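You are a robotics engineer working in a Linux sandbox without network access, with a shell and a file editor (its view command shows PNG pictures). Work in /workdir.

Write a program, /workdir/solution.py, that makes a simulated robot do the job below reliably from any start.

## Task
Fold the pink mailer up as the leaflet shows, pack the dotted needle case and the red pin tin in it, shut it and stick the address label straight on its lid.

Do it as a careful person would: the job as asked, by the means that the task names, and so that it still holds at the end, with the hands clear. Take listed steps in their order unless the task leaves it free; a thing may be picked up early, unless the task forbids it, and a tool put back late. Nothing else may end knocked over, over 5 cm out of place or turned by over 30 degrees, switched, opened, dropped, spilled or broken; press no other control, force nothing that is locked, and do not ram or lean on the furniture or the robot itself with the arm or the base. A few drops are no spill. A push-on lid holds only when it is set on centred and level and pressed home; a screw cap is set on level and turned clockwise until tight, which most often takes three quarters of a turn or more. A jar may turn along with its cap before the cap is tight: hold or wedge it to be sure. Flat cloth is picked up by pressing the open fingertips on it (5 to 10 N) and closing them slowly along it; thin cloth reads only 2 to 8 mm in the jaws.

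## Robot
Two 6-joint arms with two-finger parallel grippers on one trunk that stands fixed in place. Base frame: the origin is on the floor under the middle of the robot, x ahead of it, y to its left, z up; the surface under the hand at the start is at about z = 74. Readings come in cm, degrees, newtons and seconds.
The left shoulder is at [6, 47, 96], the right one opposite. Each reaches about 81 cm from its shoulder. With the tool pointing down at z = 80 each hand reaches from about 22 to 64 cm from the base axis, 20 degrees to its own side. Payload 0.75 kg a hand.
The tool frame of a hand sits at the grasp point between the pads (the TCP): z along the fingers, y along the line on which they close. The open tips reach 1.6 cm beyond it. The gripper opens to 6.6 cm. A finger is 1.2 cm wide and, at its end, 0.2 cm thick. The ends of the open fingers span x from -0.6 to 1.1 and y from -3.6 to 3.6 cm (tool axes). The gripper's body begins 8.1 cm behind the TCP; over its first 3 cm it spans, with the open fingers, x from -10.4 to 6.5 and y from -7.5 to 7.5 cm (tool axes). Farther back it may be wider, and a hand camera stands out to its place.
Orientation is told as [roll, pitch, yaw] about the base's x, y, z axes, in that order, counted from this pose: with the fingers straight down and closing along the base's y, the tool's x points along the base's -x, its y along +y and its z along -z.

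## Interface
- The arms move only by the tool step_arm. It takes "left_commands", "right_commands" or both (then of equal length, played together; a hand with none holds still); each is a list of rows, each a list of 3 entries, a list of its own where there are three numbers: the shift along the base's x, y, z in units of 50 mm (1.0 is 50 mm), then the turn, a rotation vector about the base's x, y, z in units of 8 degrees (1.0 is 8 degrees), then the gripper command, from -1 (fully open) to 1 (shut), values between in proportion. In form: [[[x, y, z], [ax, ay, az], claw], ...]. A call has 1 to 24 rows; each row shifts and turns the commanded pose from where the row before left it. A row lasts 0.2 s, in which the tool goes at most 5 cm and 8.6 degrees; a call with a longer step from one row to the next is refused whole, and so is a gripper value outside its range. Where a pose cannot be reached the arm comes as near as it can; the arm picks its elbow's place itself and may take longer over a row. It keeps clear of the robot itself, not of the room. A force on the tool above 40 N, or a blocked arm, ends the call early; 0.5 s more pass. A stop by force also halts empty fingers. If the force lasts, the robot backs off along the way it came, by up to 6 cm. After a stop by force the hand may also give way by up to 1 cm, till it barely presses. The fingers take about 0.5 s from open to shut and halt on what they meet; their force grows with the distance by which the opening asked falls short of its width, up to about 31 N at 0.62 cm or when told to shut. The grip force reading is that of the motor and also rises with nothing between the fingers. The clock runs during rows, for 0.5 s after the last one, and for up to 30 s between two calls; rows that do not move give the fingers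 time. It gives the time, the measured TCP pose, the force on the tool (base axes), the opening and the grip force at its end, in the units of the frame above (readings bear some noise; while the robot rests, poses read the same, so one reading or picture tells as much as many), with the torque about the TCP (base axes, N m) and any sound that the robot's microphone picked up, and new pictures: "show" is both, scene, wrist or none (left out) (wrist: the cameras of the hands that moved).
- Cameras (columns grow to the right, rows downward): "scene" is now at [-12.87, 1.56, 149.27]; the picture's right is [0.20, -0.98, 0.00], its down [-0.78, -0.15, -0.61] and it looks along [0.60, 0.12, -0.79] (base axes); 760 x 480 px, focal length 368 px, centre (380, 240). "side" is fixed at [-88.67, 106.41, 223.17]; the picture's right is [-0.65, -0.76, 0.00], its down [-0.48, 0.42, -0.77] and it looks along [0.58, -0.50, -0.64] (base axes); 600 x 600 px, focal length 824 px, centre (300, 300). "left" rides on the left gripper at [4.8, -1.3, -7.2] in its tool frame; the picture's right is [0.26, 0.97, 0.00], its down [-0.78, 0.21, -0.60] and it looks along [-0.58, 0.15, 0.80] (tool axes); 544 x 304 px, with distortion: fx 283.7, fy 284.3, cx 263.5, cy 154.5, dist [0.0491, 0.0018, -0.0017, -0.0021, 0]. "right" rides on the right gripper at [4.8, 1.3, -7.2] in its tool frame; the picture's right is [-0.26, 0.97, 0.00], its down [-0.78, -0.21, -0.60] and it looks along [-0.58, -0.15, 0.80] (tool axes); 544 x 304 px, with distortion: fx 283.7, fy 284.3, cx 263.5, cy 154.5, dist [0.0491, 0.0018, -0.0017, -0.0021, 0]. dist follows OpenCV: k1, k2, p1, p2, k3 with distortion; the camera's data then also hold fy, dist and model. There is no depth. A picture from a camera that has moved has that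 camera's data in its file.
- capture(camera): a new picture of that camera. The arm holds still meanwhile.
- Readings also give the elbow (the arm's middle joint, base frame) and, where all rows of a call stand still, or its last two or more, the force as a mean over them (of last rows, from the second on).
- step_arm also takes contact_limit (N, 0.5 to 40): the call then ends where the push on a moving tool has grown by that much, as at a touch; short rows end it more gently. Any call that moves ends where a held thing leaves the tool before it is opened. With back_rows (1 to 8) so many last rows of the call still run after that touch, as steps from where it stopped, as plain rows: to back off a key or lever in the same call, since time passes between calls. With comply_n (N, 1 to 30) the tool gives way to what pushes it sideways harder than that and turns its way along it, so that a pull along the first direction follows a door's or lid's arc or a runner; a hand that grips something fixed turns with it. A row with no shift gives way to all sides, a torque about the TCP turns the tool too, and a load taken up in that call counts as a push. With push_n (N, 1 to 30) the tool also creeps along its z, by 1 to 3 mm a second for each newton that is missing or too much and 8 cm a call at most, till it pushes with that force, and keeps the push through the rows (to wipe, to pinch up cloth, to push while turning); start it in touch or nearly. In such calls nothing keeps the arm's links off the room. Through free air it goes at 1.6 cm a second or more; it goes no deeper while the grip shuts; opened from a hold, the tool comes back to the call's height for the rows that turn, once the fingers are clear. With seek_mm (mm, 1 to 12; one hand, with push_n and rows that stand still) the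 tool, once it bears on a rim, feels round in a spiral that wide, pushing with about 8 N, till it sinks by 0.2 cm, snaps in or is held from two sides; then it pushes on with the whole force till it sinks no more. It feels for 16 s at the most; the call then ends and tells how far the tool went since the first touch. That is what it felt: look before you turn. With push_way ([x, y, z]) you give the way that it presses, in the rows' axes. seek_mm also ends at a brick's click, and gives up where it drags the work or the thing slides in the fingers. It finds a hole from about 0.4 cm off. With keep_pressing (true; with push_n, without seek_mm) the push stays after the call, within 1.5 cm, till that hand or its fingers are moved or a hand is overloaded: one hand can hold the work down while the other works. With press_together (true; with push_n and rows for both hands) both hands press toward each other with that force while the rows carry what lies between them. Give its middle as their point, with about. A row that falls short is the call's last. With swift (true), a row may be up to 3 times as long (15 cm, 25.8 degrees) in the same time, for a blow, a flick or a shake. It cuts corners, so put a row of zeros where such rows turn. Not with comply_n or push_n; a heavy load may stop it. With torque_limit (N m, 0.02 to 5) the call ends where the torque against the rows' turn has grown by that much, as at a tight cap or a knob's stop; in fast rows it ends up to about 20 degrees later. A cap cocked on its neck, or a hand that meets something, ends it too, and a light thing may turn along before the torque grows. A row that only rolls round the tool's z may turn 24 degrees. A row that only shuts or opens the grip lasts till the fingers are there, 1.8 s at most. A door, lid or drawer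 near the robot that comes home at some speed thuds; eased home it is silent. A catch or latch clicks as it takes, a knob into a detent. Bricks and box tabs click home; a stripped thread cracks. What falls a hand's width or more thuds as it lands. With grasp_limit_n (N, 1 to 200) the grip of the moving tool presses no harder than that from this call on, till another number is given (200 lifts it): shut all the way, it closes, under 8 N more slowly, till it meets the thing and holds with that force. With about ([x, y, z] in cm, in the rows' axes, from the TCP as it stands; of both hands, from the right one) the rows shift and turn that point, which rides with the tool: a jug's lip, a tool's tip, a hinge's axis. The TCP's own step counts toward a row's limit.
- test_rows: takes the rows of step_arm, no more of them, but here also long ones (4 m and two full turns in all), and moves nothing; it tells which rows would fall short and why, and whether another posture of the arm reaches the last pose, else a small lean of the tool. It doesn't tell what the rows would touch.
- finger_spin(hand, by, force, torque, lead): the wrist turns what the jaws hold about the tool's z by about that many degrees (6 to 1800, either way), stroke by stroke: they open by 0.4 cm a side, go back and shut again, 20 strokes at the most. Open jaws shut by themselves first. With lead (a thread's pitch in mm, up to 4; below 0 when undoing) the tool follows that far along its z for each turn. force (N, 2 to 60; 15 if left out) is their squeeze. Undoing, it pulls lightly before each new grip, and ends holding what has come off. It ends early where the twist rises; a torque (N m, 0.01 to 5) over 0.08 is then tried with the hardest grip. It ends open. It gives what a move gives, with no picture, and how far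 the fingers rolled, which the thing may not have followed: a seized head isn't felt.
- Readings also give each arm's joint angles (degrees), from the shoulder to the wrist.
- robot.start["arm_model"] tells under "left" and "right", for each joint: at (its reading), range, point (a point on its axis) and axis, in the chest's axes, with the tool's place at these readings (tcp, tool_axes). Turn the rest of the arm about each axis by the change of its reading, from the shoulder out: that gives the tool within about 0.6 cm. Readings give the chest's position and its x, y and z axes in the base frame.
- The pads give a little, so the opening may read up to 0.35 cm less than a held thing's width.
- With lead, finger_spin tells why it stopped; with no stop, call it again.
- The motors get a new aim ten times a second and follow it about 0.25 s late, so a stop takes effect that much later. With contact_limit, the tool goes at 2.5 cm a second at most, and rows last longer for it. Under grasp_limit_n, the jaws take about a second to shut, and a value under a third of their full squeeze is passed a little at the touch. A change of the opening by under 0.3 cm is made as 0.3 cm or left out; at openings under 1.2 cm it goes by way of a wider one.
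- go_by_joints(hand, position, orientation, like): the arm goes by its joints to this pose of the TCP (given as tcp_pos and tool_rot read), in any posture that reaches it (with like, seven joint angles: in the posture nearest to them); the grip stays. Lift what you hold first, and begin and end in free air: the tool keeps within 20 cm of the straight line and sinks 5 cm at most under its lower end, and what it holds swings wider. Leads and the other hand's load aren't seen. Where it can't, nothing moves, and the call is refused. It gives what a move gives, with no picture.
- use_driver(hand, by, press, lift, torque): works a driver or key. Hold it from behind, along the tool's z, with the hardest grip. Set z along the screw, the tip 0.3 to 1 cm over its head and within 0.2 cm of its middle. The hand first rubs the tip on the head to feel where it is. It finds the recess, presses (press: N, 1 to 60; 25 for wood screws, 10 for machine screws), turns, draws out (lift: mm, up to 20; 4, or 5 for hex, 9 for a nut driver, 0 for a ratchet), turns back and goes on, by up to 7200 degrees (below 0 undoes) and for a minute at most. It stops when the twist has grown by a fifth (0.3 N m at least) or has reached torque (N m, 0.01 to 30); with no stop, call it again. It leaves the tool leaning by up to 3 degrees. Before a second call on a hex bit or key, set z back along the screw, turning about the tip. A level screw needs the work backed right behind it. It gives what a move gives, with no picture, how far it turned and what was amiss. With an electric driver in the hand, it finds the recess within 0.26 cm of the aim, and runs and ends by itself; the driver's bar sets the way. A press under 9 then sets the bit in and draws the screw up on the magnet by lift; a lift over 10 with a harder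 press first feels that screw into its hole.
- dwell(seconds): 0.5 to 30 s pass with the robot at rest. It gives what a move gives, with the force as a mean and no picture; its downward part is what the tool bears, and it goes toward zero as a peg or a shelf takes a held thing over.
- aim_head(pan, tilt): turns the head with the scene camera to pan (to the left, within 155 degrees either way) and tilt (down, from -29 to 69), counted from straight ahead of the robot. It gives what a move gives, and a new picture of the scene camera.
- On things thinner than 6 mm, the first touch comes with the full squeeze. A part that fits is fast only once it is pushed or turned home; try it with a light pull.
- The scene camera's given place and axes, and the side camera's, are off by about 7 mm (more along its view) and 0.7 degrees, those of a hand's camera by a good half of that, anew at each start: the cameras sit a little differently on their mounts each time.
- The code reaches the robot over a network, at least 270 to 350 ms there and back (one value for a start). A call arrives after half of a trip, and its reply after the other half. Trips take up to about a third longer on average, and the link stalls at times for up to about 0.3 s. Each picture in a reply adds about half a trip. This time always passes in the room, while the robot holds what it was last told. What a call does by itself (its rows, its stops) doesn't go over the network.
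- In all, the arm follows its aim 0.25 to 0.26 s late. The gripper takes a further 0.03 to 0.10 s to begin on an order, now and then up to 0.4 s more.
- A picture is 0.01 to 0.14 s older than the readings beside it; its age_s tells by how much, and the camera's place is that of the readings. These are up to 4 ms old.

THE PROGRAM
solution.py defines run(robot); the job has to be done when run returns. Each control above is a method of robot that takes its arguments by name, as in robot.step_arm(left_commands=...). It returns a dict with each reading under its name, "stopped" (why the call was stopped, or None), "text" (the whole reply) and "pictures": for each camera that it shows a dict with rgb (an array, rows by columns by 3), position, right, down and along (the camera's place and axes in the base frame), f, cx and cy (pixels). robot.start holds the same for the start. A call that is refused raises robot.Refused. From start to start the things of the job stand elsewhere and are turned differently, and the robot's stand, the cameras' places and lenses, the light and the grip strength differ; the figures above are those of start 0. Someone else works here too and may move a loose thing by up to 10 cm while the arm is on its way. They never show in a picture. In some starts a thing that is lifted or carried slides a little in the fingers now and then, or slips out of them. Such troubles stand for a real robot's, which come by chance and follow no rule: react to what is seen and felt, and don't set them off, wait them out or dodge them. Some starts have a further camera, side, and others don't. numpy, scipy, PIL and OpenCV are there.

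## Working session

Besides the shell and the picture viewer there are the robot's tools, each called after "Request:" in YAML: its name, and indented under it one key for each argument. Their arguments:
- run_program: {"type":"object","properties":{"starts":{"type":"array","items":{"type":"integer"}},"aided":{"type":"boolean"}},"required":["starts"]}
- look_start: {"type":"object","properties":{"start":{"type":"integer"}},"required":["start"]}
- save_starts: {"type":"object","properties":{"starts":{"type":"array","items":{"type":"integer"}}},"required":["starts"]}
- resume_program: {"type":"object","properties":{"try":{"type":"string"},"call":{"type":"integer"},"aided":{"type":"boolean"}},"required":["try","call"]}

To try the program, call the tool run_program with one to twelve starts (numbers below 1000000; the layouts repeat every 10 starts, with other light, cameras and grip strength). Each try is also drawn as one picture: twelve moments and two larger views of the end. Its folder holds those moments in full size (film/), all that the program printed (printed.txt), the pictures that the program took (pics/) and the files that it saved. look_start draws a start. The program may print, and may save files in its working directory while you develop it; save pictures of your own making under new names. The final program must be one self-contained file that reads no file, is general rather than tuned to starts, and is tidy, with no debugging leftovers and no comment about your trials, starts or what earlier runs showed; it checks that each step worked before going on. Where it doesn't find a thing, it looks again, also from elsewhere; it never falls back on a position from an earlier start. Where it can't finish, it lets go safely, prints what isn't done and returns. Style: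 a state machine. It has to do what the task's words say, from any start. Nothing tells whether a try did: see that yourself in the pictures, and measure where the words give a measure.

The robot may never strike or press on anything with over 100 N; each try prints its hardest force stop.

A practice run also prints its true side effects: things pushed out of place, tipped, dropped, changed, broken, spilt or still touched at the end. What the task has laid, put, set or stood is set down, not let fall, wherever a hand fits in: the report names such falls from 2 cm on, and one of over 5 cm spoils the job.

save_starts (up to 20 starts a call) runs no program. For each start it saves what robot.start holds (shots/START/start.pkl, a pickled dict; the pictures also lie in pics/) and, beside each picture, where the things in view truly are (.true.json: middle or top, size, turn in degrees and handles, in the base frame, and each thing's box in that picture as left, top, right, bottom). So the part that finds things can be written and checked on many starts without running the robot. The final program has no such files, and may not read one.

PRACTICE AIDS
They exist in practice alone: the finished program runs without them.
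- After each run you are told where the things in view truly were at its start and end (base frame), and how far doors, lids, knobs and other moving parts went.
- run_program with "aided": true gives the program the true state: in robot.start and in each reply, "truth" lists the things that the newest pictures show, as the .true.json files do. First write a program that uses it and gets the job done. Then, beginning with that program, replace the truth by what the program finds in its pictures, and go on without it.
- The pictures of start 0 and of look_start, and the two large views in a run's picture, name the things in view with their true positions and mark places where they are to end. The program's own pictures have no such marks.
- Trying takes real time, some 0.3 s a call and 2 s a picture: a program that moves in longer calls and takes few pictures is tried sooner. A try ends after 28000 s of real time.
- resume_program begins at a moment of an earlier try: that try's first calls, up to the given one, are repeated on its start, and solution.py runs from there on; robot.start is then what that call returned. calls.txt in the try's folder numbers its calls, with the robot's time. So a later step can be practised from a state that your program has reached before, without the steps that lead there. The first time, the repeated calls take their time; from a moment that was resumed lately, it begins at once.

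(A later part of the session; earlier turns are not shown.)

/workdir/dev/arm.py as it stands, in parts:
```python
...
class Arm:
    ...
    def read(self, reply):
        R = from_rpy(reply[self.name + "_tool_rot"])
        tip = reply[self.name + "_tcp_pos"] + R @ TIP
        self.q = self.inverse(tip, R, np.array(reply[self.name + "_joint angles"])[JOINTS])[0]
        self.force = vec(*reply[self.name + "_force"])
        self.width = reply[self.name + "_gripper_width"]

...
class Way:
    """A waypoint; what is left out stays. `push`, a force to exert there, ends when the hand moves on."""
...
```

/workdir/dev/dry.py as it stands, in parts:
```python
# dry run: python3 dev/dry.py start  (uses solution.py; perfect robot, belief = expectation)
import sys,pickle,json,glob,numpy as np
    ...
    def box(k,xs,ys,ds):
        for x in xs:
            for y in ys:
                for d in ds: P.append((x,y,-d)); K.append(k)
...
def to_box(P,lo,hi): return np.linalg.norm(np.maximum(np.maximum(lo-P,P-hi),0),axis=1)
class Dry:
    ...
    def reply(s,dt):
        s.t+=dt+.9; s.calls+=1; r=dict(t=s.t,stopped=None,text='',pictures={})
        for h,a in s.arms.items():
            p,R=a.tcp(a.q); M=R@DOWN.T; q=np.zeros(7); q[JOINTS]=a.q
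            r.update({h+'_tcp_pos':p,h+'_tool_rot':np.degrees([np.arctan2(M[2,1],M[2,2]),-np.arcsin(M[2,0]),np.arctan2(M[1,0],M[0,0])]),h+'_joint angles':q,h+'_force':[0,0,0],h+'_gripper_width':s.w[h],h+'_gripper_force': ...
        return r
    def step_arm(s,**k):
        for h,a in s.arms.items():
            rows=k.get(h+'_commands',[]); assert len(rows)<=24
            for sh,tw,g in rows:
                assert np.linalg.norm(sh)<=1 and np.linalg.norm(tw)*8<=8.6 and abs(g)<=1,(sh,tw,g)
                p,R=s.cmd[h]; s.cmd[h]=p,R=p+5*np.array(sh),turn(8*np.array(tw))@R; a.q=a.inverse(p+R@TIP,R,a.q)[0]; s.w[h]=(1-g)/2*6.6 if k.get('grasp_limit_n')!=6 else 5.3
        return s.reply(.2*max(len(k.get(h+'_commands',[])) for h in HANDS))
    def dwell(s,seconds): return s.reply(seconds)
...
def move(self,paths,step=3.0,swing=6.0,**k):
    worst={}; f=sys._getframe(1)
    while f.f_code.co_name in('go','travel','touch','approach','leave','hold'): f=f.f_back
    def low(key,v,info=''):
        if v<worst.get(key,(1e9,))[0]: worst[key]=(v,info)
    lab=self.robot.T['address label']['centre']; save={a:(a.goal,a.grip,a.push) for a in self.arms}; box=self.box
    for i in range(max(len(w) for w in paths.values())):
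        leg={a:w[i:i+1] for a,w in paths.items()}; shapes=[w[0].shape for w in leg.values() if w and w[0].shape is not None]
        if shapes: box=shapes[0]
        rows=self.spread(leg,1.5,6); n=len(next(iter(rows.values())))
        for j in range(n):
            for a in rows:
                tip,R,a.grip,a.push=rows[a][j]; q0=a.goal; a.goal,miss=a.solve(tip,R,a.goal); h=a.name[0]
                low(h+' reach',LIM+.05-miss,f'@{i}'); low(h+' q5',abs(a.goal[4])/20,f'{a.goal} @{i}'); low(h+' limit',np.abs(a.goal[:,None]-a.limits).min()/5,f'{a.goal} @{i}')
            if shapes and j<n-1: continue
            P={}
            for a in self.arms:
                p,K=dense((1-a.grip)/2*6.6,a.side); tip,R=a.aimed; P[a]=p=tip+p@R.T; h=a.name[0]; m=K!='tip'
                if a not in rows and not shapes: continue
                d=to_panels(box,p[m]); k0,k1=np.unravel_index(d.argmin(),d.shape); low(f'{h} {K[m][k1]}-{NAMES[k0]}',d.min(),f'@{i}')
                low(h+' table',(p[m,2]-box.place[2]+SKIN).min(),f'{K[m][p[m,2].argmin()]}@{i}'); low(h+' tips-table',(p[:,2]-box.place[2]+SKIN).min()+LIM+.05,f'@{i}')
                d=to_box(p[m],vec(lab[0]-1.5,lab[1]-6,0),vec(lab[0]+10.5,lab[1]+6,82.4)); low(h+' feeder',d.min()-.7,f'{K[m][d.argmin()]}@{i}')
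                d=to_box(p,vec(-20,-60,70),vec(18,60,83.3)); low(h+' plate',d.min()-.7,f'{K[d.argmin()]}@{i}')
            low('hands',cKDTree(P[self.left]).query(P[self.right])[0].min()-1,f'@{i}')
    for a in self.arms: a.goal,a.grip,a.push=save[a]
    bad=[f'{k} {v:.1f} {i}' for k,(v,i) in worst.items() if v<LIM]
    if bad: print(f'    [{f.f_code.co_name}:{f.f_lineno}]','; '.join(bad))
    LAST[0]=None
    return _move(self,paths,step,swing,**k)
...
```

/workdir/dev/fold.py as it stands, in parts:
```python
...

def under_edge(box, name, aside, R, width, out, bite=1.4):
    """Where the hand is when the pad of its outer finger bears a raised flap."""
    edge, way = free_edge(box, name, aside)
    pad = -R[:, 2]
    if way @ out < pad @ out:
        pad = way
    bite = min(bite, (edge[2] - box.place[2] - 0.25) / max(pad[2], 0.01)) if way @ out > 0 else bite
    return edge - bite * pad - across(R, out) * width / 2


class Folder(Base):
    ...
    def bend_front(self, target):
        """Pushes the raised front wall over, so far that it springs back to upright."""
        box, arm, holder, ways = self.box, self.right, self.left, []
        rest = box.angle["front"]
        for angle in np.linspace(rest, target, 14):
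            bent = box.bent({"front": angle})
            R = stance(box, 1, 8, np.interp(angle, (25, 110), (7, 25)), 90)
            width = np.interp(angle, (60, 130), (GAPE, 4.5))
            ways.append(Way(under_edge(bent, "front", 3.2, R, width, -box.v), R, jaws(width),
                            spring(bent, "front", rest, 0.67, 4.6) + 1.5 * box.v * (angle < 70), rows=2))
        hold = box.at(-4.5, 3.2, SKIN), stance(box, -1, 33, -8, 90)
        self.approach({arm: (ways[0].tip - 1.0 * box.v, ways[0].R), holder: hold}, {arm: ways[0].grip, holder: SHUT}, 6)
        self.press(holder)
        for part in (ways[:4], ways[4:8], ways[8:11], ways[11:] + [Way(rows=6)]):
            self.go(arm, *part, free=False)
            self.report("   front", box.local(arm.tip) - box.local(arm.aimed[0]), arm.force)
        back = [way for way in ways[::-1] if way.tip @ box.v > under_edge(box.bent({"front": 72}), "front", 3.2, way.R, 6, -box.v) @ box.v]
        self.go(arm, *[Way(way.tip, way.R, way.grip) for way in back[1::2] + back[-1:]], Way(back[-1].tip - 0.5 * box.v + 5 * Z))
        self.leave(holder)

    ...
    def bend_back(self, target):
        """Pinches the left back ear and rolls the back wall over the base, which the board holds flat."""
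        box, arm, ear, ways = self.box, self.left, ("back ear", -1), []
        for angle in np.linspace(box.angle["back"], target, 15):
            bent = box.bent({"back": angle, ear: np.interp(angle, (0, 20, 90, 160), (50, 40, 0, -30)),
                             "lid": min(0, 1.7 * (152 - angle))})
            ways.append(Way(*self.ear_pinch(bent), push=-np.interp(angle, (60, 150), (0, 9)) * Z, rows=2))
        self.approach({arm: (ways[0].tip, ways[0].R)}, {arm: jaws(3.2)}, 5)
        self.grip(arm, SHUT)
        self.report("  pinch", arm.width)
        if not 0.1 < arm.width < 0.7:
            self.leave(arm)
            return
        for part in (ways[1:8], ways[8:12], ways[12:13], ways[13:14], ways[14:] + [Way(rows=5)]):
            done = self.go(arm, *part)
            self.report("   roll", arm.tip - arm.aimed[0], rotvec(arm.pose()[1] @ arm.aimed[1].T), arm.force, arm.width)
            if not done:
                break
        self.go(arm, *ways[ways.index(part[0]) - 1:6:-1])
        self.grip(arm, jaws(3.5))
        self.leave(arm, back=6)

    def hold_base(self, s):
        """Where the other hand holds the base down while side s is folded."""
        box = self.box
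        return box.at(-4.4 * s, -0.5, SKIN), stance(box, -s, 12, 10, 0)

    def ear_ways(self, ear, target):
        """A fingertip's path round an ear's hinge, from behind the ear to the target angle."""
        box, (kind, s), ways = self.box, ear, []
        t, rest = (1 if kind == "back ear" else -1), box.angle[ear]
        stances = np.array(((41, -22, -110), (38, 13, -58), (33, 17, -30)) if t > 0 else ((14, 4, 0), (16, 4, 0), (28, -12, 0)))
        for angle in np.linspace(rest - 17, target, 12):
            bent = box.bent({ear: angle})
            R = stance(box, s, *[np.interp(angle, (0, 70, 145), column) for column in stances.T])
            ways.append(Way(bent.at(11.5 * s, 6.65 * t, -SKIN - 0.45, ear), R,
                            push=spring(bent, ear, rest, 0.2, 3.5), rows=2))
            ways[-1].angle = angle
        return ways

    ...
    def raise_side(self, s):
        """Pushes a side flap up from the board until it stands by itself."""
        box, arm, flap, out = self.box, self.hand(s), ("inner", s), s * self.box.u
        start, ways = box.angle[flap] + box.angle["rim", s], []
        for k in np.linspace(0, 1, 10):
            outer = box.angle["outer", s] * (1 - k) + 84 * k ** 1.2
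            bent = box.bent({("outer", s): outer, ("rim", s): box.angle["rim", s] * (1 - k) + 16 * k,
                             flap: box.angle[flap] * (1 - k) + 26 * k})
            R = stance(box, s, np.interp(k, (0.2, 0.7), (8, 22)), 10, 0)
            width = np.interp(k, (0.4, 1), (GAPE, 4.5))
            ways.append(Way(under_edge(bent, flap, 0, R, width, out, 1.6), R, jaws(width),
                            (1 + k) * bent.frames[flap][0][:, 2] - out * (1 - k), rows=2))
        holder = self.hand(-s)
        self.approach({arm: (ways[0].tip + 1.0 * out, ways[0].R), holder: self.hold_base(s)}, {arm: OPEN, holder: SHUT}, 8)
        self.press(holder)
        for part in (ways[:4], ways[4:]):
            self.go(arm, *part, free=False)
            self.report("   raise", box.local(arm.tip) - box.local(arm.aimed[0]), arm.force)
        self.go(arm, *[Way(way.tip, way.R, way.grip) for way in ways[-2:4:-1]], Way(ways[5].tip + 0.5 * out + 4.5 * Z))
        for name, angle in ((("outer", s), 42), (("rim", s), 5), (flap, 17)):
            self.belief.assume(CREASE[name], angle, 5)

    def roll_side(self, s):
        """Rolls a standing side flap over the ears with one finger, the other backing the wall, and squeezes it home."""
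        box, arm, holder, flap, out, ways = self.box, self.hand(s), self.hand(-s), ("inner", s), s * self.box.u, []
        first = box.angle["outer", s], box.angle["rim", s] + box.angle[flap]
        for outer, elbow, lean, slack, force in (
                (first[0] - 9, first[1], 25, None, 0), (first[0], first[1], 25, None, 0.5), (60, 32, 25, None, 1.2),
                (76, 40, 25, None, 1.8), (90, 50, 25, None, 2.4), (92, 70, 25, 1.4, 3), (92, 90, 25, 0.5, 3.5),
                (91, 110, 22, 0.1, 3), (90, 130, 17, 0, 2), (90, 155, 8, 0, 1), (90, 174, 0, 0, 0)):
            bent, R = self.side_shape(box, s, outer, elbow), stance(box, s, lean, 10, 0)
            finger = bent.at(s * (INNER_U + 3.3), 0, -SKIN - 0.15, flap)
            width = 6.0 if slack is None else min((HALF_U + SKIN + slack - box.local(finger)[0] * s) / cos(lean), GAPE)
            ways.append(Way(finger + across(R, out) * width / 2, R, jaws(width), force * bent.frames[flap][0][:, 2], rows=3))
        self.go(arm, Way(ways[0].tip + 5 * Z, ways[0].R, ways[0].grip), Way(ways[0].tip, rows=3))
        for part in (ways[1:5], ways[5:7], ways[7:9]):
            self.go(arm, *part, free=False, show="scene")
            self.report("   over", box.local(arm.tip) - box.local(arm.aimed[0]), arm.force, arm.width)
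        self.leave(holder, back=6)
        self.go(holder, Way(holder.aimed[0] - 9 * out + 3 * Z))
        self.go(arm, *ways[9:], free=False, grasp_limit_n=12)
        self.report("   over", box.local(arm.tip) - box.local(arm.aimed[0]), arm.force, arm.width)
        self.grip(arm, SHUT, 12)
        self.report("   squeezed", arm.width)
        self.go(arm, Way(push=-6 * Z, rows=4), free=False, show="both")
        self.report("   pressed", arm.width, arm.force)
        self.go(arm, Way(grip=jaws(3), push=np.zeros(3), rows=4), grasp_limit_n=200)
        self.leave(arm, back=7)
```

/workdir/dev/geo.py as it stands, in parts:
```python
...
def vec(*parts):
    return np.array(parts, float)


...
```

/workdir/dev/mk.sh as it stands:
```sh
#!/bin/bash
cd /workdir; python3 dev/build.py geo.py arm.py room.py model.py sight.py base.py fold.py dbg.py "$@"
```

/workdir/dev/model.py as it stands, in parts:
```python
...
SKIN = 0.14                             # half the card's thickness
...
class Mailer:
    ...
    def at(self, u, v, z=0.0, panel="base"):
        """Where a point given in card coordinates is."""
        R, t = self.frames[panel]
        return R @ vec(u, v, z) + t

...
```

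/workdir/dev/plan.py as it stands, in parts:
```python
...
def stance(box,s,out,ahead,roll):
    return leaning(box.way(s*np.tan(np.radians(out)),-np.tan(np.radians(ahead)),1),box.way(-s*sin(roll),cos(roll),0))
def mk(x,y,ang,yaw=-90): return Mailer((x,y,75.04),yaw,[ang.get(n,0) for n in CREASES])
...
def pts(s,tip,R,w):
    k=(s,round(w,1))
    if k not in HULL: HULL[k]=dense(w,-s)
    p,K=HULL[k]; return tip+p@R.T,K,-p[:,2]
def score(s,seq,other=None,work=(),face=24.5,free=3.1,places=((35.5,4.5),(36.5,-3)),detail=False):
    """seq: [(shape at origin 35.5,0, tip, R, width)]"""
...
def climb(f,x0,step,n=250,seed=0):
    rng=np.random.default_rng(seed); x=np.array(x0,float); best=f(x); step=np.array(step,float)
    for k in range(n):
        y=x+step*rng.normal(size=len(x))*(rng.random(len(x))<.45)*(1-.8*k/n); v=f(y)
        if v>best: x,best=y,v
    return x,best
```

```bash
cd /workdir; sed -i 's#low(.q5.,q\[4\]/14-miss); low(.limit.,np.abs(q\[:,None\]-arm.limits).min()/6-miss)#low("q5",q[4]/22-min(miss,3)); low("limit",np.abs(q[:,None]-arm.limits).min()/10-min(miss,3))#' dev/plan.py; cat > tmp/p3.py <<'E'
exec(open('/workdir/dev/plan.py').read())
t=int(ARGS[0]); kind='back ear' if t>0 else 'front ear'; okind='front ear' if t>0 else 'back ear'
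E=np.array([-15,0,25,50,75,100,122,145])
def build(s,other_in):
    ang={'front':86,'back':84,(okind,s):other_in,('inner',s):17}
    return [mk(35.5,0,{**ang,(kind,s):max(e,0)}) for e in E],[mk(35.5,0,{**ang,(kind,s):e}) for e in E]
SH={s:build(s,0 if t>0 else 78) for s in (1,-1)}
TP=np.array([(x,y*(0.2+0.25*d),-d) for d in (0,1.7) for y in (-1,1) for x in (-0.6-0.42*d,0.6+0.15*d)])
def seq(s,x):
    out=[]
    for e,b,c in zip(E,*SH[s]):
        a=[np.interp(e,(0,145),x[k::3]) for k in range(3)]; R=stance(b,s,*a)
        off=(TP@R.T@c.frames[kind,s][0][:,2]).max()
        out.append((b,c.at(s*11.6,t*7.7,-SKIN-off,(kind,s)),R,0))
    return out
def holder(s):
    b=SH[s][0][0]; return pts(-s,b.at(-s*4.2,0,SKIN),stance(b,-s,12,10,0),0)[0]
H={s:holder(s) for s in (1,-1)}
def f(x,detail=False): return score(1,seq(1,x),H[1],[(kind,1)],free=2.6,places=((35.5,4.5),(37,-2)),detail=detail)
starts=[(15,22,r,15,15,r) for r in (0,-45,-90,-135,180,135,90)] if t>0 else [(15,5,r,15,0,r) for r in (0,-45,-90,180,135,90)]
for x0 in starts:
    x,b=climb(f,x0,(5,5,12)*2,130); print(x.round(),round(b,2),f(x,True)[1],flush=True)
E
(python3 tmp/p3.py 1 > tmp/o1.txt &) ; python3 tmp/p3.py -1 > tmp/o2.txt; sleep 8; cat tmp/o1.txt tmp/o2.txt | sed 's/np.float64//g'
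```

```text
[-8. 34. 30. 26.  8. -2.] -0.19 {"cube-('wing', 1)": -0.1, 'work': 0.5, 'q5': 1.1, 'hands': 1.3, 'limit': 1.9, 'table': 3.9}
[ 19.  47. -56.  20.  24. -40.] 0.23 {'work': 0.6, 'q5': 0.6, "rail-('front ear', 1)": 0.9, 'hands': 1.0, 'rail-lid': 1.4, 'finger-front': 1.6}
[ 13.  24. -96.  16.   6. -87.] -0.37 {"rail-('wing', 1)": -0.1, "finger-('wing', 1)": -0.1, 'work': 0.7, 'q5': 0.9, 'hands': 1.9, 'limit': 2.7}
[  18.   47.  -55.   20.   33. -106.] 0.29 {'work': 0.5, 'q5': 0.8, "rail-('front ear', 1)": 0.9, 'hands': 1.0, 'finger-front': 2.1, 'rail-lid': 2.3}
[ 14.  11. 215.  26.   5. 167.] -0.14 {"finger-('wing', 1)": -0.1, 'work': 1.0, 'q5': 1.3, 'hands': 2.1, 'limit': 2.9, 'feeder': 3.2}
[ 14.  16. 179.  22.   2. 180.] -0.13 {"finger-('wing', 1)": -0.1, 'work': 1.1, 'q5': 1.2, 'hands': 1.3, 'limit': 2.8, 'feeder': 3.3}
[ -6.   9. -32.  23.  -5.  -6.] 0.74 {'finger-front': 1.1, 'work': 1.1, "cube-('wing', 1)": 1.4, 'hands': 1.4, 'q5': 1.7, 'limit': 2.2}
[  4.   6. -10.  25.  -3. -51.] 0.86 {'work': 1.1, 'rail-lid': 1.2, 'q5': 1.6, 'tip-front': 2.1, 'hands': 2.4, 'finger-front': 2.9}
[   6.   10. -119.   16.    8.  -88.] 0.98 {'work': 1.3, 'q5': 1.4, 'finger-front': 1.7, "rail-('wing', 1)": 1.7, 'plate': 2.4, 'hands': 2.4}
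[ 12.   6. 171.  24.   7. 175.] 0.68 {'work': 1.0, 'q5': 1.0, "d405-('wing', 1)": 1.2, 'hands': 1.9, 'tip-front': 3.0, 'plate': 3.1}
[ -3.  13. 173.  30.  -5. 144.] 0.9 {'work': 1.3, "tip-('back ear', 1)": 1.3, "d405-('wing', 1)": 1.5, 'q5': 1.5, 'plate': 2.0, 'finger-front': 2.3}
[  2.  11. 104.  23.   4.  88.] 0.73 {'work': 1.1, 'q5': 1.2, 'finger-front': 1.3, "rail-('wing', 1)": 1.4, 'hands': 1.6, 'plate': 2.0}
```

```bash
cd /workdir; sed -e 's/np.interp(e,(0,145),x\[k::3\])/np.interp(e,(0,70,145),x[k::3])/' -e 's/^starts=.*/starts=[[(38,-15,-100,22,5,-95,15,12,-90),(34,-5,-90,22,10,-90,12,15,-70),(40,-15,90,30,0,90,12,15,90)],[(40,-15,-100,25,5,-130,10,20,-180),(40,-15,-100,25,5,-60,8,15,0),(45,-15,-100,45,-5,-100,20,15,-100)]][int(ARGS[1])]/' -e 's/(5,5,12)\*2,130/(5,5,12)*3,300/' tmp/p3.py > tmp/p4.py; (python3 tmp/p4.py 1 0 > tmp/o1.txt &) ; python3 tmp/p4.py 1 1 > tmp/o2.txt; sleep 8; cat tmp/o1.txt tmp/o2.txt | sed 's/np.float64//g'
```

```text
[ 40. -29. -92.  47.   1. -83.  29.   6. -96.] -0.01 {"rail-('wing', 1)": 0.0, "finger-('wing', 1)": 1.2, 'q5': 1.2, 'feeder': 1.3, 'work': 1.5, 'limit': 1.6}
[  40.    2. -109.   17.   23.  -99.   22.   24.  -41.] 0.41 {'q5': 0.6, "finger-('wing', 1)": 0.9, 'hands': 1.3, 'feeder': 1.3, "rail-('wing', 1)": 1.4, 'rail-lid': 1.4}
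[ 48. -13. 129.  52.  -0.  90.  30.   1.  87.] -0.4 {'feeder': -0.3, "rail-('wing', 1)": 0.1, 'work': 1.3, 'q5': 1.3, "cube-('wing', 1)": 1.6, 'table': 2.2}
[  41.  -17.  -95.   37.    5. -129.   27.   12. -182.] 0.65 {'q5': 1.0, "finger-('wing', 1)": 1.1, 'feeder': 1.3, 'work': 1.3, 'hands': 1.7, 'limit': 2.3}
[  44.  -21. -105.   37.   10.  -60.   25.   23.  -34.] 0.25 {'q5': 0.5, "rail-('wing', 1)": 0.7, 'feeder': 1.3, "cube-('wing', 1)": 1.3, "finger-('wing', 1)": 1.3, 'hands': 1.3}
[  42.  -19.  -97.   51.   -3. -111.   24.   17. -100.] 0.04 {"rail-('wing', 1)": 0.1, 'q5': 0.7, 'feeder': 1.3, "finger-('wing', 1)": 1.5, 'work': 2.0, 'limit': 2.2}
```

```bash
cd /workdir; python3 - <<'E'
s=open('dev/fold.py').read()
def rep(a,b):
    global s
    assert s.count(a)==1,(a,s.count(a)); s=s.replace(a,b)
rep("R = stance(box, 1, 8, np.interp(angle, (25, 110), (7, 25)), 90)","R = stance(box, 1, 8, np.interp(angle, (25, 110), (7, 25)), -90)")
rep("""np.linspace(box.angle["back"], target, 15):
            bent = box.bent({"back": angle, ear: np.interp(angle, (0, 20, 90, 160), (50, 40, 0, -30)),""","""np.linspace(max(box.angle["back"], 14), target, 15):
            bent = box.bent({"back": angle, ear: np.interp(angle, (14, 90, 160), (42, 0, -30)),""")
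rep("return box.at(-4.4 * s, -0.5, SKIN), stance(box, -s, 12, 10, 0)","return box.at(-3.9 * s, 0, SKIN), stance(box, -s, 12, 10, 0)")
rep("""        stances = np.array(((41, -22, -110), (38, 13, -58), (33, 17, -30)) if t > 0 else ((14, 4, 0), (16, 4, 0), (28, -12, 0)))
""","""        stances = np.array(((41, -17, -95), (37, 5, -129), (27, 12, -182)) if t > 0 else
                           ((6, 10, -119), (11, 9, -104), (16, 8, -88)))
""")
rep("""            ways.append(Way(bent.at(11.5 * s, 6.65 * t, -SKIN - 0.45, ear), R,
""","""            ways.append(Way(bent.at(11.6 * s, 7.5 * t, -SKIN - finger_reach(R, bent.frames[ear][0][:, 2]), ear), R,
""")
rep('''def under_edge(''','''def finger_reach(R, way):
    """How far the ends of the shut fingers stand out from the tip in this direction."""
    return max(R @ vec(x, y * (0.2 + 0.25 * back), -back) @ way for back in (0, 1.7) for y in (-1, 1)
               for x in (-0.6 - 0.42 * back, 0.6 + 0.15 * back))


def under_edge(''')
rep("R = stance(box, s, np.interp(k, (0.2, 0.7), (8, 22)), 10, 0)","R = stance(box, s, np.interp(k, (0.2, 0.7), (8, 22)), 4, 180)")
rep("stance(box, s, lean, 10, 0)\n","stance(box, s, lean, 20 - 0.72 * lean, 180)\n")
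open('dev/fold.py','w').write(s)
s=open('dev/dry.py').read()
rep("LIM+.05,f'@{i}')\n                d=to_box(p[m]","LIM+.15,f'@{i}')\n                d=to_box(p[m]")
rep("k.get('grasp_limit_n')!=6 else 5.3\n","k.get('grasp_limit_n')!=6 else 5.3\n")
rep("s.t+=dt+.9; s.calls+=1;","s.t+=dt+.9; s.calls+=1; s.w={h:max(w,.2) for h,w in s.w.items()};")
open('dev/dry.py','w').write(s)
E
dev/mk.sh e23.py; python3 dev/dry.py 7 | cut -c1-260 | grep "\[[a-z_]*:\|##\|sim"
```

```text
## stage 0
## stage 1
## stage 2
## stage 3
    [bend_back:1034] l rail-('inner', -1) 0.5 @0
    [bend_back:1034] l rail-('inner', -1) 0.0 @0
    [bend_back:1038] l rail-('inner', -1) 0.5 @0
## stage 4
## stage 5
## stage 6
    [raise_side:1098] hands 0.1 @5
    [roll_side:1120] hands 0.6 @1
    [roll_side:1122] l finger-('rim', -1) 0.4 @0; l finger-('outer', -1) -0.0 @1
    [roll_side:1126] l finger-('front ear', -1) 0.3 @0
    [roll_side:1128] l finger-('front ear', -1) 0.5 @0
    [roll_side:1129] l finger-('front ear', -1) 0.5 @0
## stage 7
    [raise_side:1095] l finger-('inner', -1) 0.5 @10
    [press:884] l finger-('inner', -1) 0.5 @0
    [raise_side:1098] l finger-('inner', -1) 0.5 @0
    [raise_side:1098] l finger-('inner', -1) 0.5 @0; hands 0.1 @5
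    [roll_side:1116] r feeder 0.2 finger@1
    [roll_side:1118] l finger-('inner', -1) 0.5 @0
    [roll_side:1118] l finger-('inner', -1) 0.5 @0
    [roll_side:1118] l finger-('inner', -1) 0.5 @0
    [roll_side:1120] l finger-('inner', -1) 0.5 @0; hands 0.6 @1
    [roll_side:1122] r finger-('rim', 1) 0.4 @0; r finger-('outer', 1) -0.0 @1
    [roll_side:1126] r finger-('front ear', 1) 0.3 @0
    [roll_side:1128] r finger-('front ear', 1) 0.5 @0
    [roll_side:1129] r finger-('front ear', 1) 0.5 @0
sim time 388 calls 132
```

```bash
cd /workdir; sed -i 's/np.interp(k, (0.2, 0.7), (8, 22)), 4, 180)/np.interp(k, (0.2, 0.9), (8, 26)), 4, 180)/; s/width = 6.0 if slack is None/width = 5.0 if slack is None/' dev/fold.py; dev/mk.sh e23.py; (python3 dev/dry.py 6,1,0,5,3,8 > tmp/dry.txt 2>&1 &)
```

```text
(no output)
```

Request:
run_program:
  starts: [7,6,1]
  aided: true

```text
start 7: the program ran to its end; ended at 475 s after 146 calls; force stops 3, the hardest at 52 N; side effects: none; picture: runs/030_start7/film.png
truly, at the start (base frame, cm): pink mailer middle [34.7, 1.0, 75.0], turned -95.0 degrees; dotted needle case middle [54.7, 28.7, 75.7], turned 35.0 degrees; pink mailer inside top [35.1, 1.0, 75.2], turned -95.0 degrees; red pin tin middle [31.1, 30.2, 75.7], turned 161.0 degrees; address label middle [40.8, -32.6, 82.4], turned -91.0 degrees; pink mailer left inner wall middle [36.2, 18.1, 75.0], turned to -0.0 degrees (shut 90.0, open 0.0); pink mailer left wall top middle [35.9, 15.2, 75.0], turned to -0.0 degrees (shut 90.0, open 0.0); pink mailer left outer wall middle [35.7, 12.1, 75.0], turned to 0.0 degrees (shut 90.0, open 0.0); pink mailer right wall top middle [33.5, -13.1, 75.0], turned to -0.0 degrees (shut 90.0, open 0.0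); pink mailer left back ear middle [43.3, 10.6, 75.0], turned to 0.0 degrees (shut 90.0, open 0.0); pink mailer right outer wall middle [33.8, -10.0, 75.0], turned to 0.0 degrees (shut 90.0, open 0.0); pink mailer right inner wall middle [33.3, -16.1, 75.0], turned to -0.0 degrees (shut 90.0, open 0.0); pink mailer left front ear middle [27.9, 11.9, 75.0], turned to -0.0 degrees (shut 90.0, open 0.0); pink mailer right front ear middle [26.1, -8.5, 75.0], turned to -0.0 degrees (shut 90.0, open 0.0); pink mailer right back ear middle [41.6, -9.8, 75.0], turned to 0.0 degrees (shut 90.0, open 0.0); black project board middle [40.9, -3.6, 74.4], turned -91.0 degrees
truly, at the end (base frame, cm): pink mailer middle [38.8, -1.8, 75.0], turned -123.0 degrees; dotted needle case middle [54.8, 28.7, 75.7], turned 35.0 degrees; pink mailer inside top [39.1, -2.0, 75.2], turned -123.0 degrees; red pin tin middle [31.2, 30.2, 75.7], turned 161.0 degrees; address label middle [40.8, -32.7, 82.4], turned -91.0 degrees; pink mailer right inner wall middle [29.6, -16.2, 75.9], turned to 17.5 degrees (shut 90.0, open 0.0); pink mailer right lid wing middle [41.5, -14.5, 84.8], turned to -0.8 degrees (shut 90.0, open 0.0); pink mailer left front ear middle [39.8, 9.7, 77.7], turned to -5.4 degrees (shut 90.0, open 0.0); pink mailer right wall top middle [31.1, -13.8, 75.1], turned to -0.2 degrees (shut 90.0, open 0.0); pink mailer right back ear middle [37.6, -11.3, 78.3], turned to 72.1 degrees (shut 90.0, open 0.0); pink mailer right outer wall middle [32.8, -11.2, 75.1], turned to 0.1 degrees (shut 90.0, open 0.0); pink mailer right front ear middle [27.9, -5.8, 77.7], turned to -56.4 degrees (shut 90.0, open 0.0); pink mailer left wall top middle [46.5, 10.1, 75.1], turned to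 0.9 degrees (shut 90.0, open 0.0); pink mailer front wall middle [34.5, 0.9, 77.8], turned to 90.7 degrees (shut 90.0, open 0.0); pink mailer left outer wall middle [44.8, 7.5, 75.1], turned to 0.0 degrees (shut 90.0, open 0.0); pink mailer left inner wall middle [48.1, 12.6, 75.1], turned to 0.8 degrees (shut 90.0, open 0.0)
truly, parts that move: pink mailer left inner wall turns from 90 (shut) to 0 (open) degrees: -0 at the start, -0.7 to 3.3 on the way, 0.8 at the end; pink mailer left wall top turns from 90 (shut) to 0 (open) degrees: -0 at the start, -0.1 to 3.7 on the way, 0.9 at the end; pink mailer left outer wall turns from 90 (shut) to 0 (open) degrees: 0 at the start, -0.9 to 3 on the way, 0 at the end; pink mailer right wall top turns from 90 (shut) to 0 (open) degrees: -0 at the start, -0.2 to 8.8 on the way, -0.2 at the end; pink mailer left back ear turns from 90 (shut) to 0 (open) degrees: 0 at the start, -26.4 to 145.2 on the way, 72.7 at the end; pink mailer right outer wall turns from 90 (shut) to 0 (open) degrees: 0 at the start, -0.2 to 0.6 on the way, 0.1 at the end; pink mailer right inner wall turns from 90 (shut) to 0 (open) degrees: -0 at the start, -0 to 42.9 on the way, 17.5 at the end; pink mailer left front ear turns from 90 (shut) to 0 (open) degrees: -0 at the start, -77.2 to 11.4 on the way, -5.4 at the end

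start 6: the program ran to its end; ended at 460 s after 140 calls; force stops 0; side effects: none; picture: runs/030_start6/film.png
truly, at the start (base frame, cm): pink mailer middle [29.6, -3.6, 75.0], turned -91.0 degrees; dotted needle case middle [46.8, 23.9, 75.7], turned -99.0 degrees; pink mailer inside top [30.0, -3.6, 75.2], turned -91.0 degrees; red pin tin middle [29.1, 20.5, 75.7], turned -108.0 degrees; address label middle [36.5, -32.8, 82.4], turned -91.0 degrees; pink mailer right outer wall middle [29.4, -14.7, 75.0], turned to 0.0 degrees (shut 90.0, open 0.0); pink mailer right back ear middle [37.1, -14.0, 75.0], turned to 0.0 degrees (shut 90.0, open 0.0); pink mailer right wall top middle [29.3, -17.8, 75.0], turned to -0.0 degrees (shut 90.0, open 0.0); pink mailer right inner wall middle [29.2, -20.8, 75.0], turned to -0.0 degrees (shut 90.0, open 0.0); pink mailer back wall middle [37.5, -3.8, 75.0], turned to -0.0 degrees (shut 90.0, open 0.0); black project board middle [36.6, -3.7, 74.4], turned -91.0 degrees; pink mailer right front ear middle [21.6, -13.6, 75.0], turned to -0.0 degrees (shut 90.0, open 0.0); pink mailer right lid wing middle [45.1, -13.1, 75.0], turned to 0.0 degrees (shut 90.0, open 0.0); pink mailer left inner wall middle [30.0, 13.6, 75.0], turned to -0.0 degrees (shut 90.0, open 0.0); pink mailer left wall top middle [30.0, 10.6, 75.0], turned to -0.0 degrees (shut 90.0, open 0.0); pink mailer left outer wall middle [29.9, 7.5, 75.0], turned to 0.0 degrees (shut 90.0, open 0.0)
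truly, at the end (base frame, cm): pink mailer middle [33.9, 0.7, 75.0], turned -100.0 degrees; dotted needle case middle [46.9, 23.9, 75.7], turned -99.0 degrees; pink mailer inside top [34.3, 0.6, 75.2], turned -100.0 degrees; red pin tin middle [28.1, 20.7, 75.7], turned -110.0 degrees; address label middle [36.5, -32.8, 82.4], turned -91.0 degrees; pink mailer left front ear middle [30.0, 11.7, 77.6], turned to -11.2 degrees (shut 90.0, open 0.0); pink mailer right lid wing middle [40.1, -9.7, 85.2], turned to -1.0 degrees (shut 90.0, open 0.0); pink mailer left lid wing middle [43.2, 8.4, 85.2], turned to 0.2 degrees (shut 90.0, open 0.0); pink mailer right inner wall middle [31.0, -16.1, 75.9], turned to 17.5 degrees (shut 90.0, open 0.0); pink mailer left inner wall middle [36.7, 17.6, 75.3], turned to 1.0 degrees (shut 90.0, open 0.0); pink mailer left wall top middle [36.2, 14.7, 75.1], turned to 1.0 degrees (shut 90.0, open 0.0); pink mailer left back ear middle [38.9, 8.4, 78.1], turned to 79.6 degrees (shut 90.0, open 0.0); pink mailer left outer wall middle [35.7, 11.6, 75.1], turned to 0.7 degrees (shut 90.0, open 0.0); pink mailer right wall top middle [31.5, -13.3, 75.1], turned to -0.5 degrees (shut 90.0, open 0.0); pink mailer right back ear middle [36.4, -9.4, 78.0], turned to 46.5 degrees (shut 90.0, open 0.0); pink mailer right outer wall middle [32.0, -10.3, 75.1], turned to 0.2 degrees (shut 90.0, open 0.0)
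truly, parts that move: pink mailer right outer wall turns from 90 (shut) to 0 (open) degrees: 0 at the start, -0.2 to 0.6 on the way, 0.2 at the end; pink mailer right back ear turns from 90 (shut) to 0 (open) degrees: 0 at the start, -3.2 to 89.9 on the way, 46.5 at the end; pink mailer right wall top turns from 90 (shut) to 0 (open) degrees: -0 at the start, -0.5 to 9.2 on the way, -0.5 at the end; pink mailer right inner wall turns from 90 (shut) to 0 (open) degrees: -0 at the start, -0 to 41.3 on the way, 17.5 at the end; pink mailer back wall turns from 90 (shut) to 0 (open) degrees: -0 at the start, -0.3 to 142.5 on the way, 76.6 at the end; pink mailer right front ear turns from 90 (shut) to 0 (open) degrees: -0 at the start, -78.2 to -0 on the way, -38.7 at the end; pink mailer right lid wing turns from 90 (shut) to 0 (open) degrees: 0 at the start, -1.2 to 0.3 on the way, -1 at the end; pink mailer left inner wall turns from 90 (shut) to 0 (open) degrees: -0 at the start, -0.7 to 3.1 on the way, 1 at the end

start 1: the program ran to its end; ended at 437 s after 132 calls; force stops 1, the hardest at 40 N; side effects: none; picture: runs/030_start1/film.png
truly, at the start (base frame, cm): pink mailer middle [34.7, 0.2, 75.0], turned -115.0 degrees; dotted needle case middle [48.3, 31.8, 75.7], turned -90.0 degrees; pink mailer inside top [35.1, 0.1, 75.2], turned -115.0 degrees; red pin tin middle [29.6, 24.2, 75.7], turned 29.0 degrees; address label middle [44.5, -31.7, 82.4], turned -87.0 degrees; pink mailer left inner wall middle [42.1, 15.8, 75.0], turned to -0.0 degrees (shut 90.0, open 0.0); pink mailer right outer wall middle [29.9, -9.8, 75.0], turned to 0.0 degrees (shut 90.0, open 0.0); pink mailer right front ear middle [23.3, -5.7, 75.0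], turned to -0.0 degrees (shut 90.0, open 0.0); pink mailer left wall top middle [40.8, 13.1, 75.0], turned to -0.0 degrees (shut 90.0, open 0.0); pink mailer right wall top middle [28.6, -12.6, 75.0], turned to -0.0 degrees (shut 90.0, open 0.0); pink mailer front wall middle [27.6, 3.6, 75.0], turned to 0.0 degrees (shut 90.0, open 0.0); pink mailer right inner wall middle [27.3, -15.3, 75.0], turned to -0.0 degrees (shut 90.0, open 0.0); pink mailer left outer wall middle [39.5, 10.3, 75.0], turned to 0.0 degrees (shut 90.0, open 0.0); pink mailer left front ear middle [32.1, 12.8, 75.0], turned to -0.0 degrees (shut 90.0, open 0.0); pink mailer right back ear middle [37.3, -12.3, 75.0], turned to 0.0 degrees (shut 90.0, open 0.0); pink mailer back wall middle [41.8, -3.2, 75.0], turned to -0.0 degrees (shut 90.0, open 0.0)
truly, at the end (base frame, cm): pink mailer middle [37.7, -3.6, 75.0], turned -95.0 degrees; dotted needle case middle [48.2, 31.8, 75.7], turned -90.0 degrees; pink mailer inside top [38.1, -3.7, 75.2], turned -95.0 degrees; red pin tin middle [29.5, 24.2, 75.7], turned 29.0 degrees; address label middle [44.5, -31.6, 82.4], turned -87.0 degrees; pink mailer right inner wall middle [36.1, -20.8, 75.1], turned to -0.1 degrees (shut 90.0, open 0.0); pink mailer right wall top middle [36.4, -17.8, 75.1], turned to 0.4 degrees (shut 90.0, open 0.0); pink mailer right outer wall middle [36.7, -14.7, 75.1], turned to 0.0 degrees (shut 90.0, open 0.0); pink mailer right front ear middle [29.1, -13.1, 75.8], turned to 0.0 degrees (shut 90.0, open 0.0); pink mailer left inner wall middle [39.2, 13.5, 75.1], turned to 0.1 degrees (shut 90.0, open 0.0); pink mailer left wall top middle [39.0, 10.5, 75.1], turned to -0.1 degrees (shut 90.0, open 0.0); pink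 mailer left front ear middle [31.0, 7.2, 75.8], turned to 0.4 degrees (shut 90.0, open 0.0); pink mailer left outer wall middle [38.7, 7.4, 75.1], turned to 0.1 degrees (shut 90.0, open 0.0); pink mailer right back ear middle [44.5, -14.5, 75.1], turned to 0.1 degrees (shut 90.0, open 0.0); pink mailer front wall middle [29.9, -2.9, 75.8], turned to 16.4 degrees (shut 90.0, open 0.0); pink mailer left back ear middle [46.3, 5.2, 76.6], turned to 44.9 degrees (shut 90.0, open 0.0)
truly, parts that move: pink mailer left inner wall turns from 90 (shut) to 0 (open) degrees: -0 at the start, -0 to 0.6 on the way, 0.1 at the end; pink mailer right outer wall turns from 90 (shut) to 0 (open) degrees: 0 at the start, -0.1 to 0.3 on the way, 0 at the end; pink mailer right front ear turns from 90 (shut) to 0 (open) degrees: -0 at the start, -0 to -0 on the way, 0 at the end; pink mailer left wall top turns from 90 (shut) to 0 (open) degrees: -0 at the start, -0.5 to -0 on the way, -0.1 at the end; pink mailer right wall top turns from 90 (shut) to 0 (open) degrees: -0 at the start, -0.4 to 0.4 on the way, 0.4 at the end; pink mailer front wall turns from 90 (shut) to 0 (open) degrees: 0 at the start, 0 to 49.4 on the way, 16.4 at the end; pink mailer right inner wall turns from 90 (shut) to 0 (open) degrees: -0 at the start, -0.1 to 0.5 on the way, -0.1 at the end; pink mailer left outer wall turns from 90 (shut) to 0 (open) degrees: 0 at the start, -0.1 to 1.1 on the way, 0.1 at the end
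```

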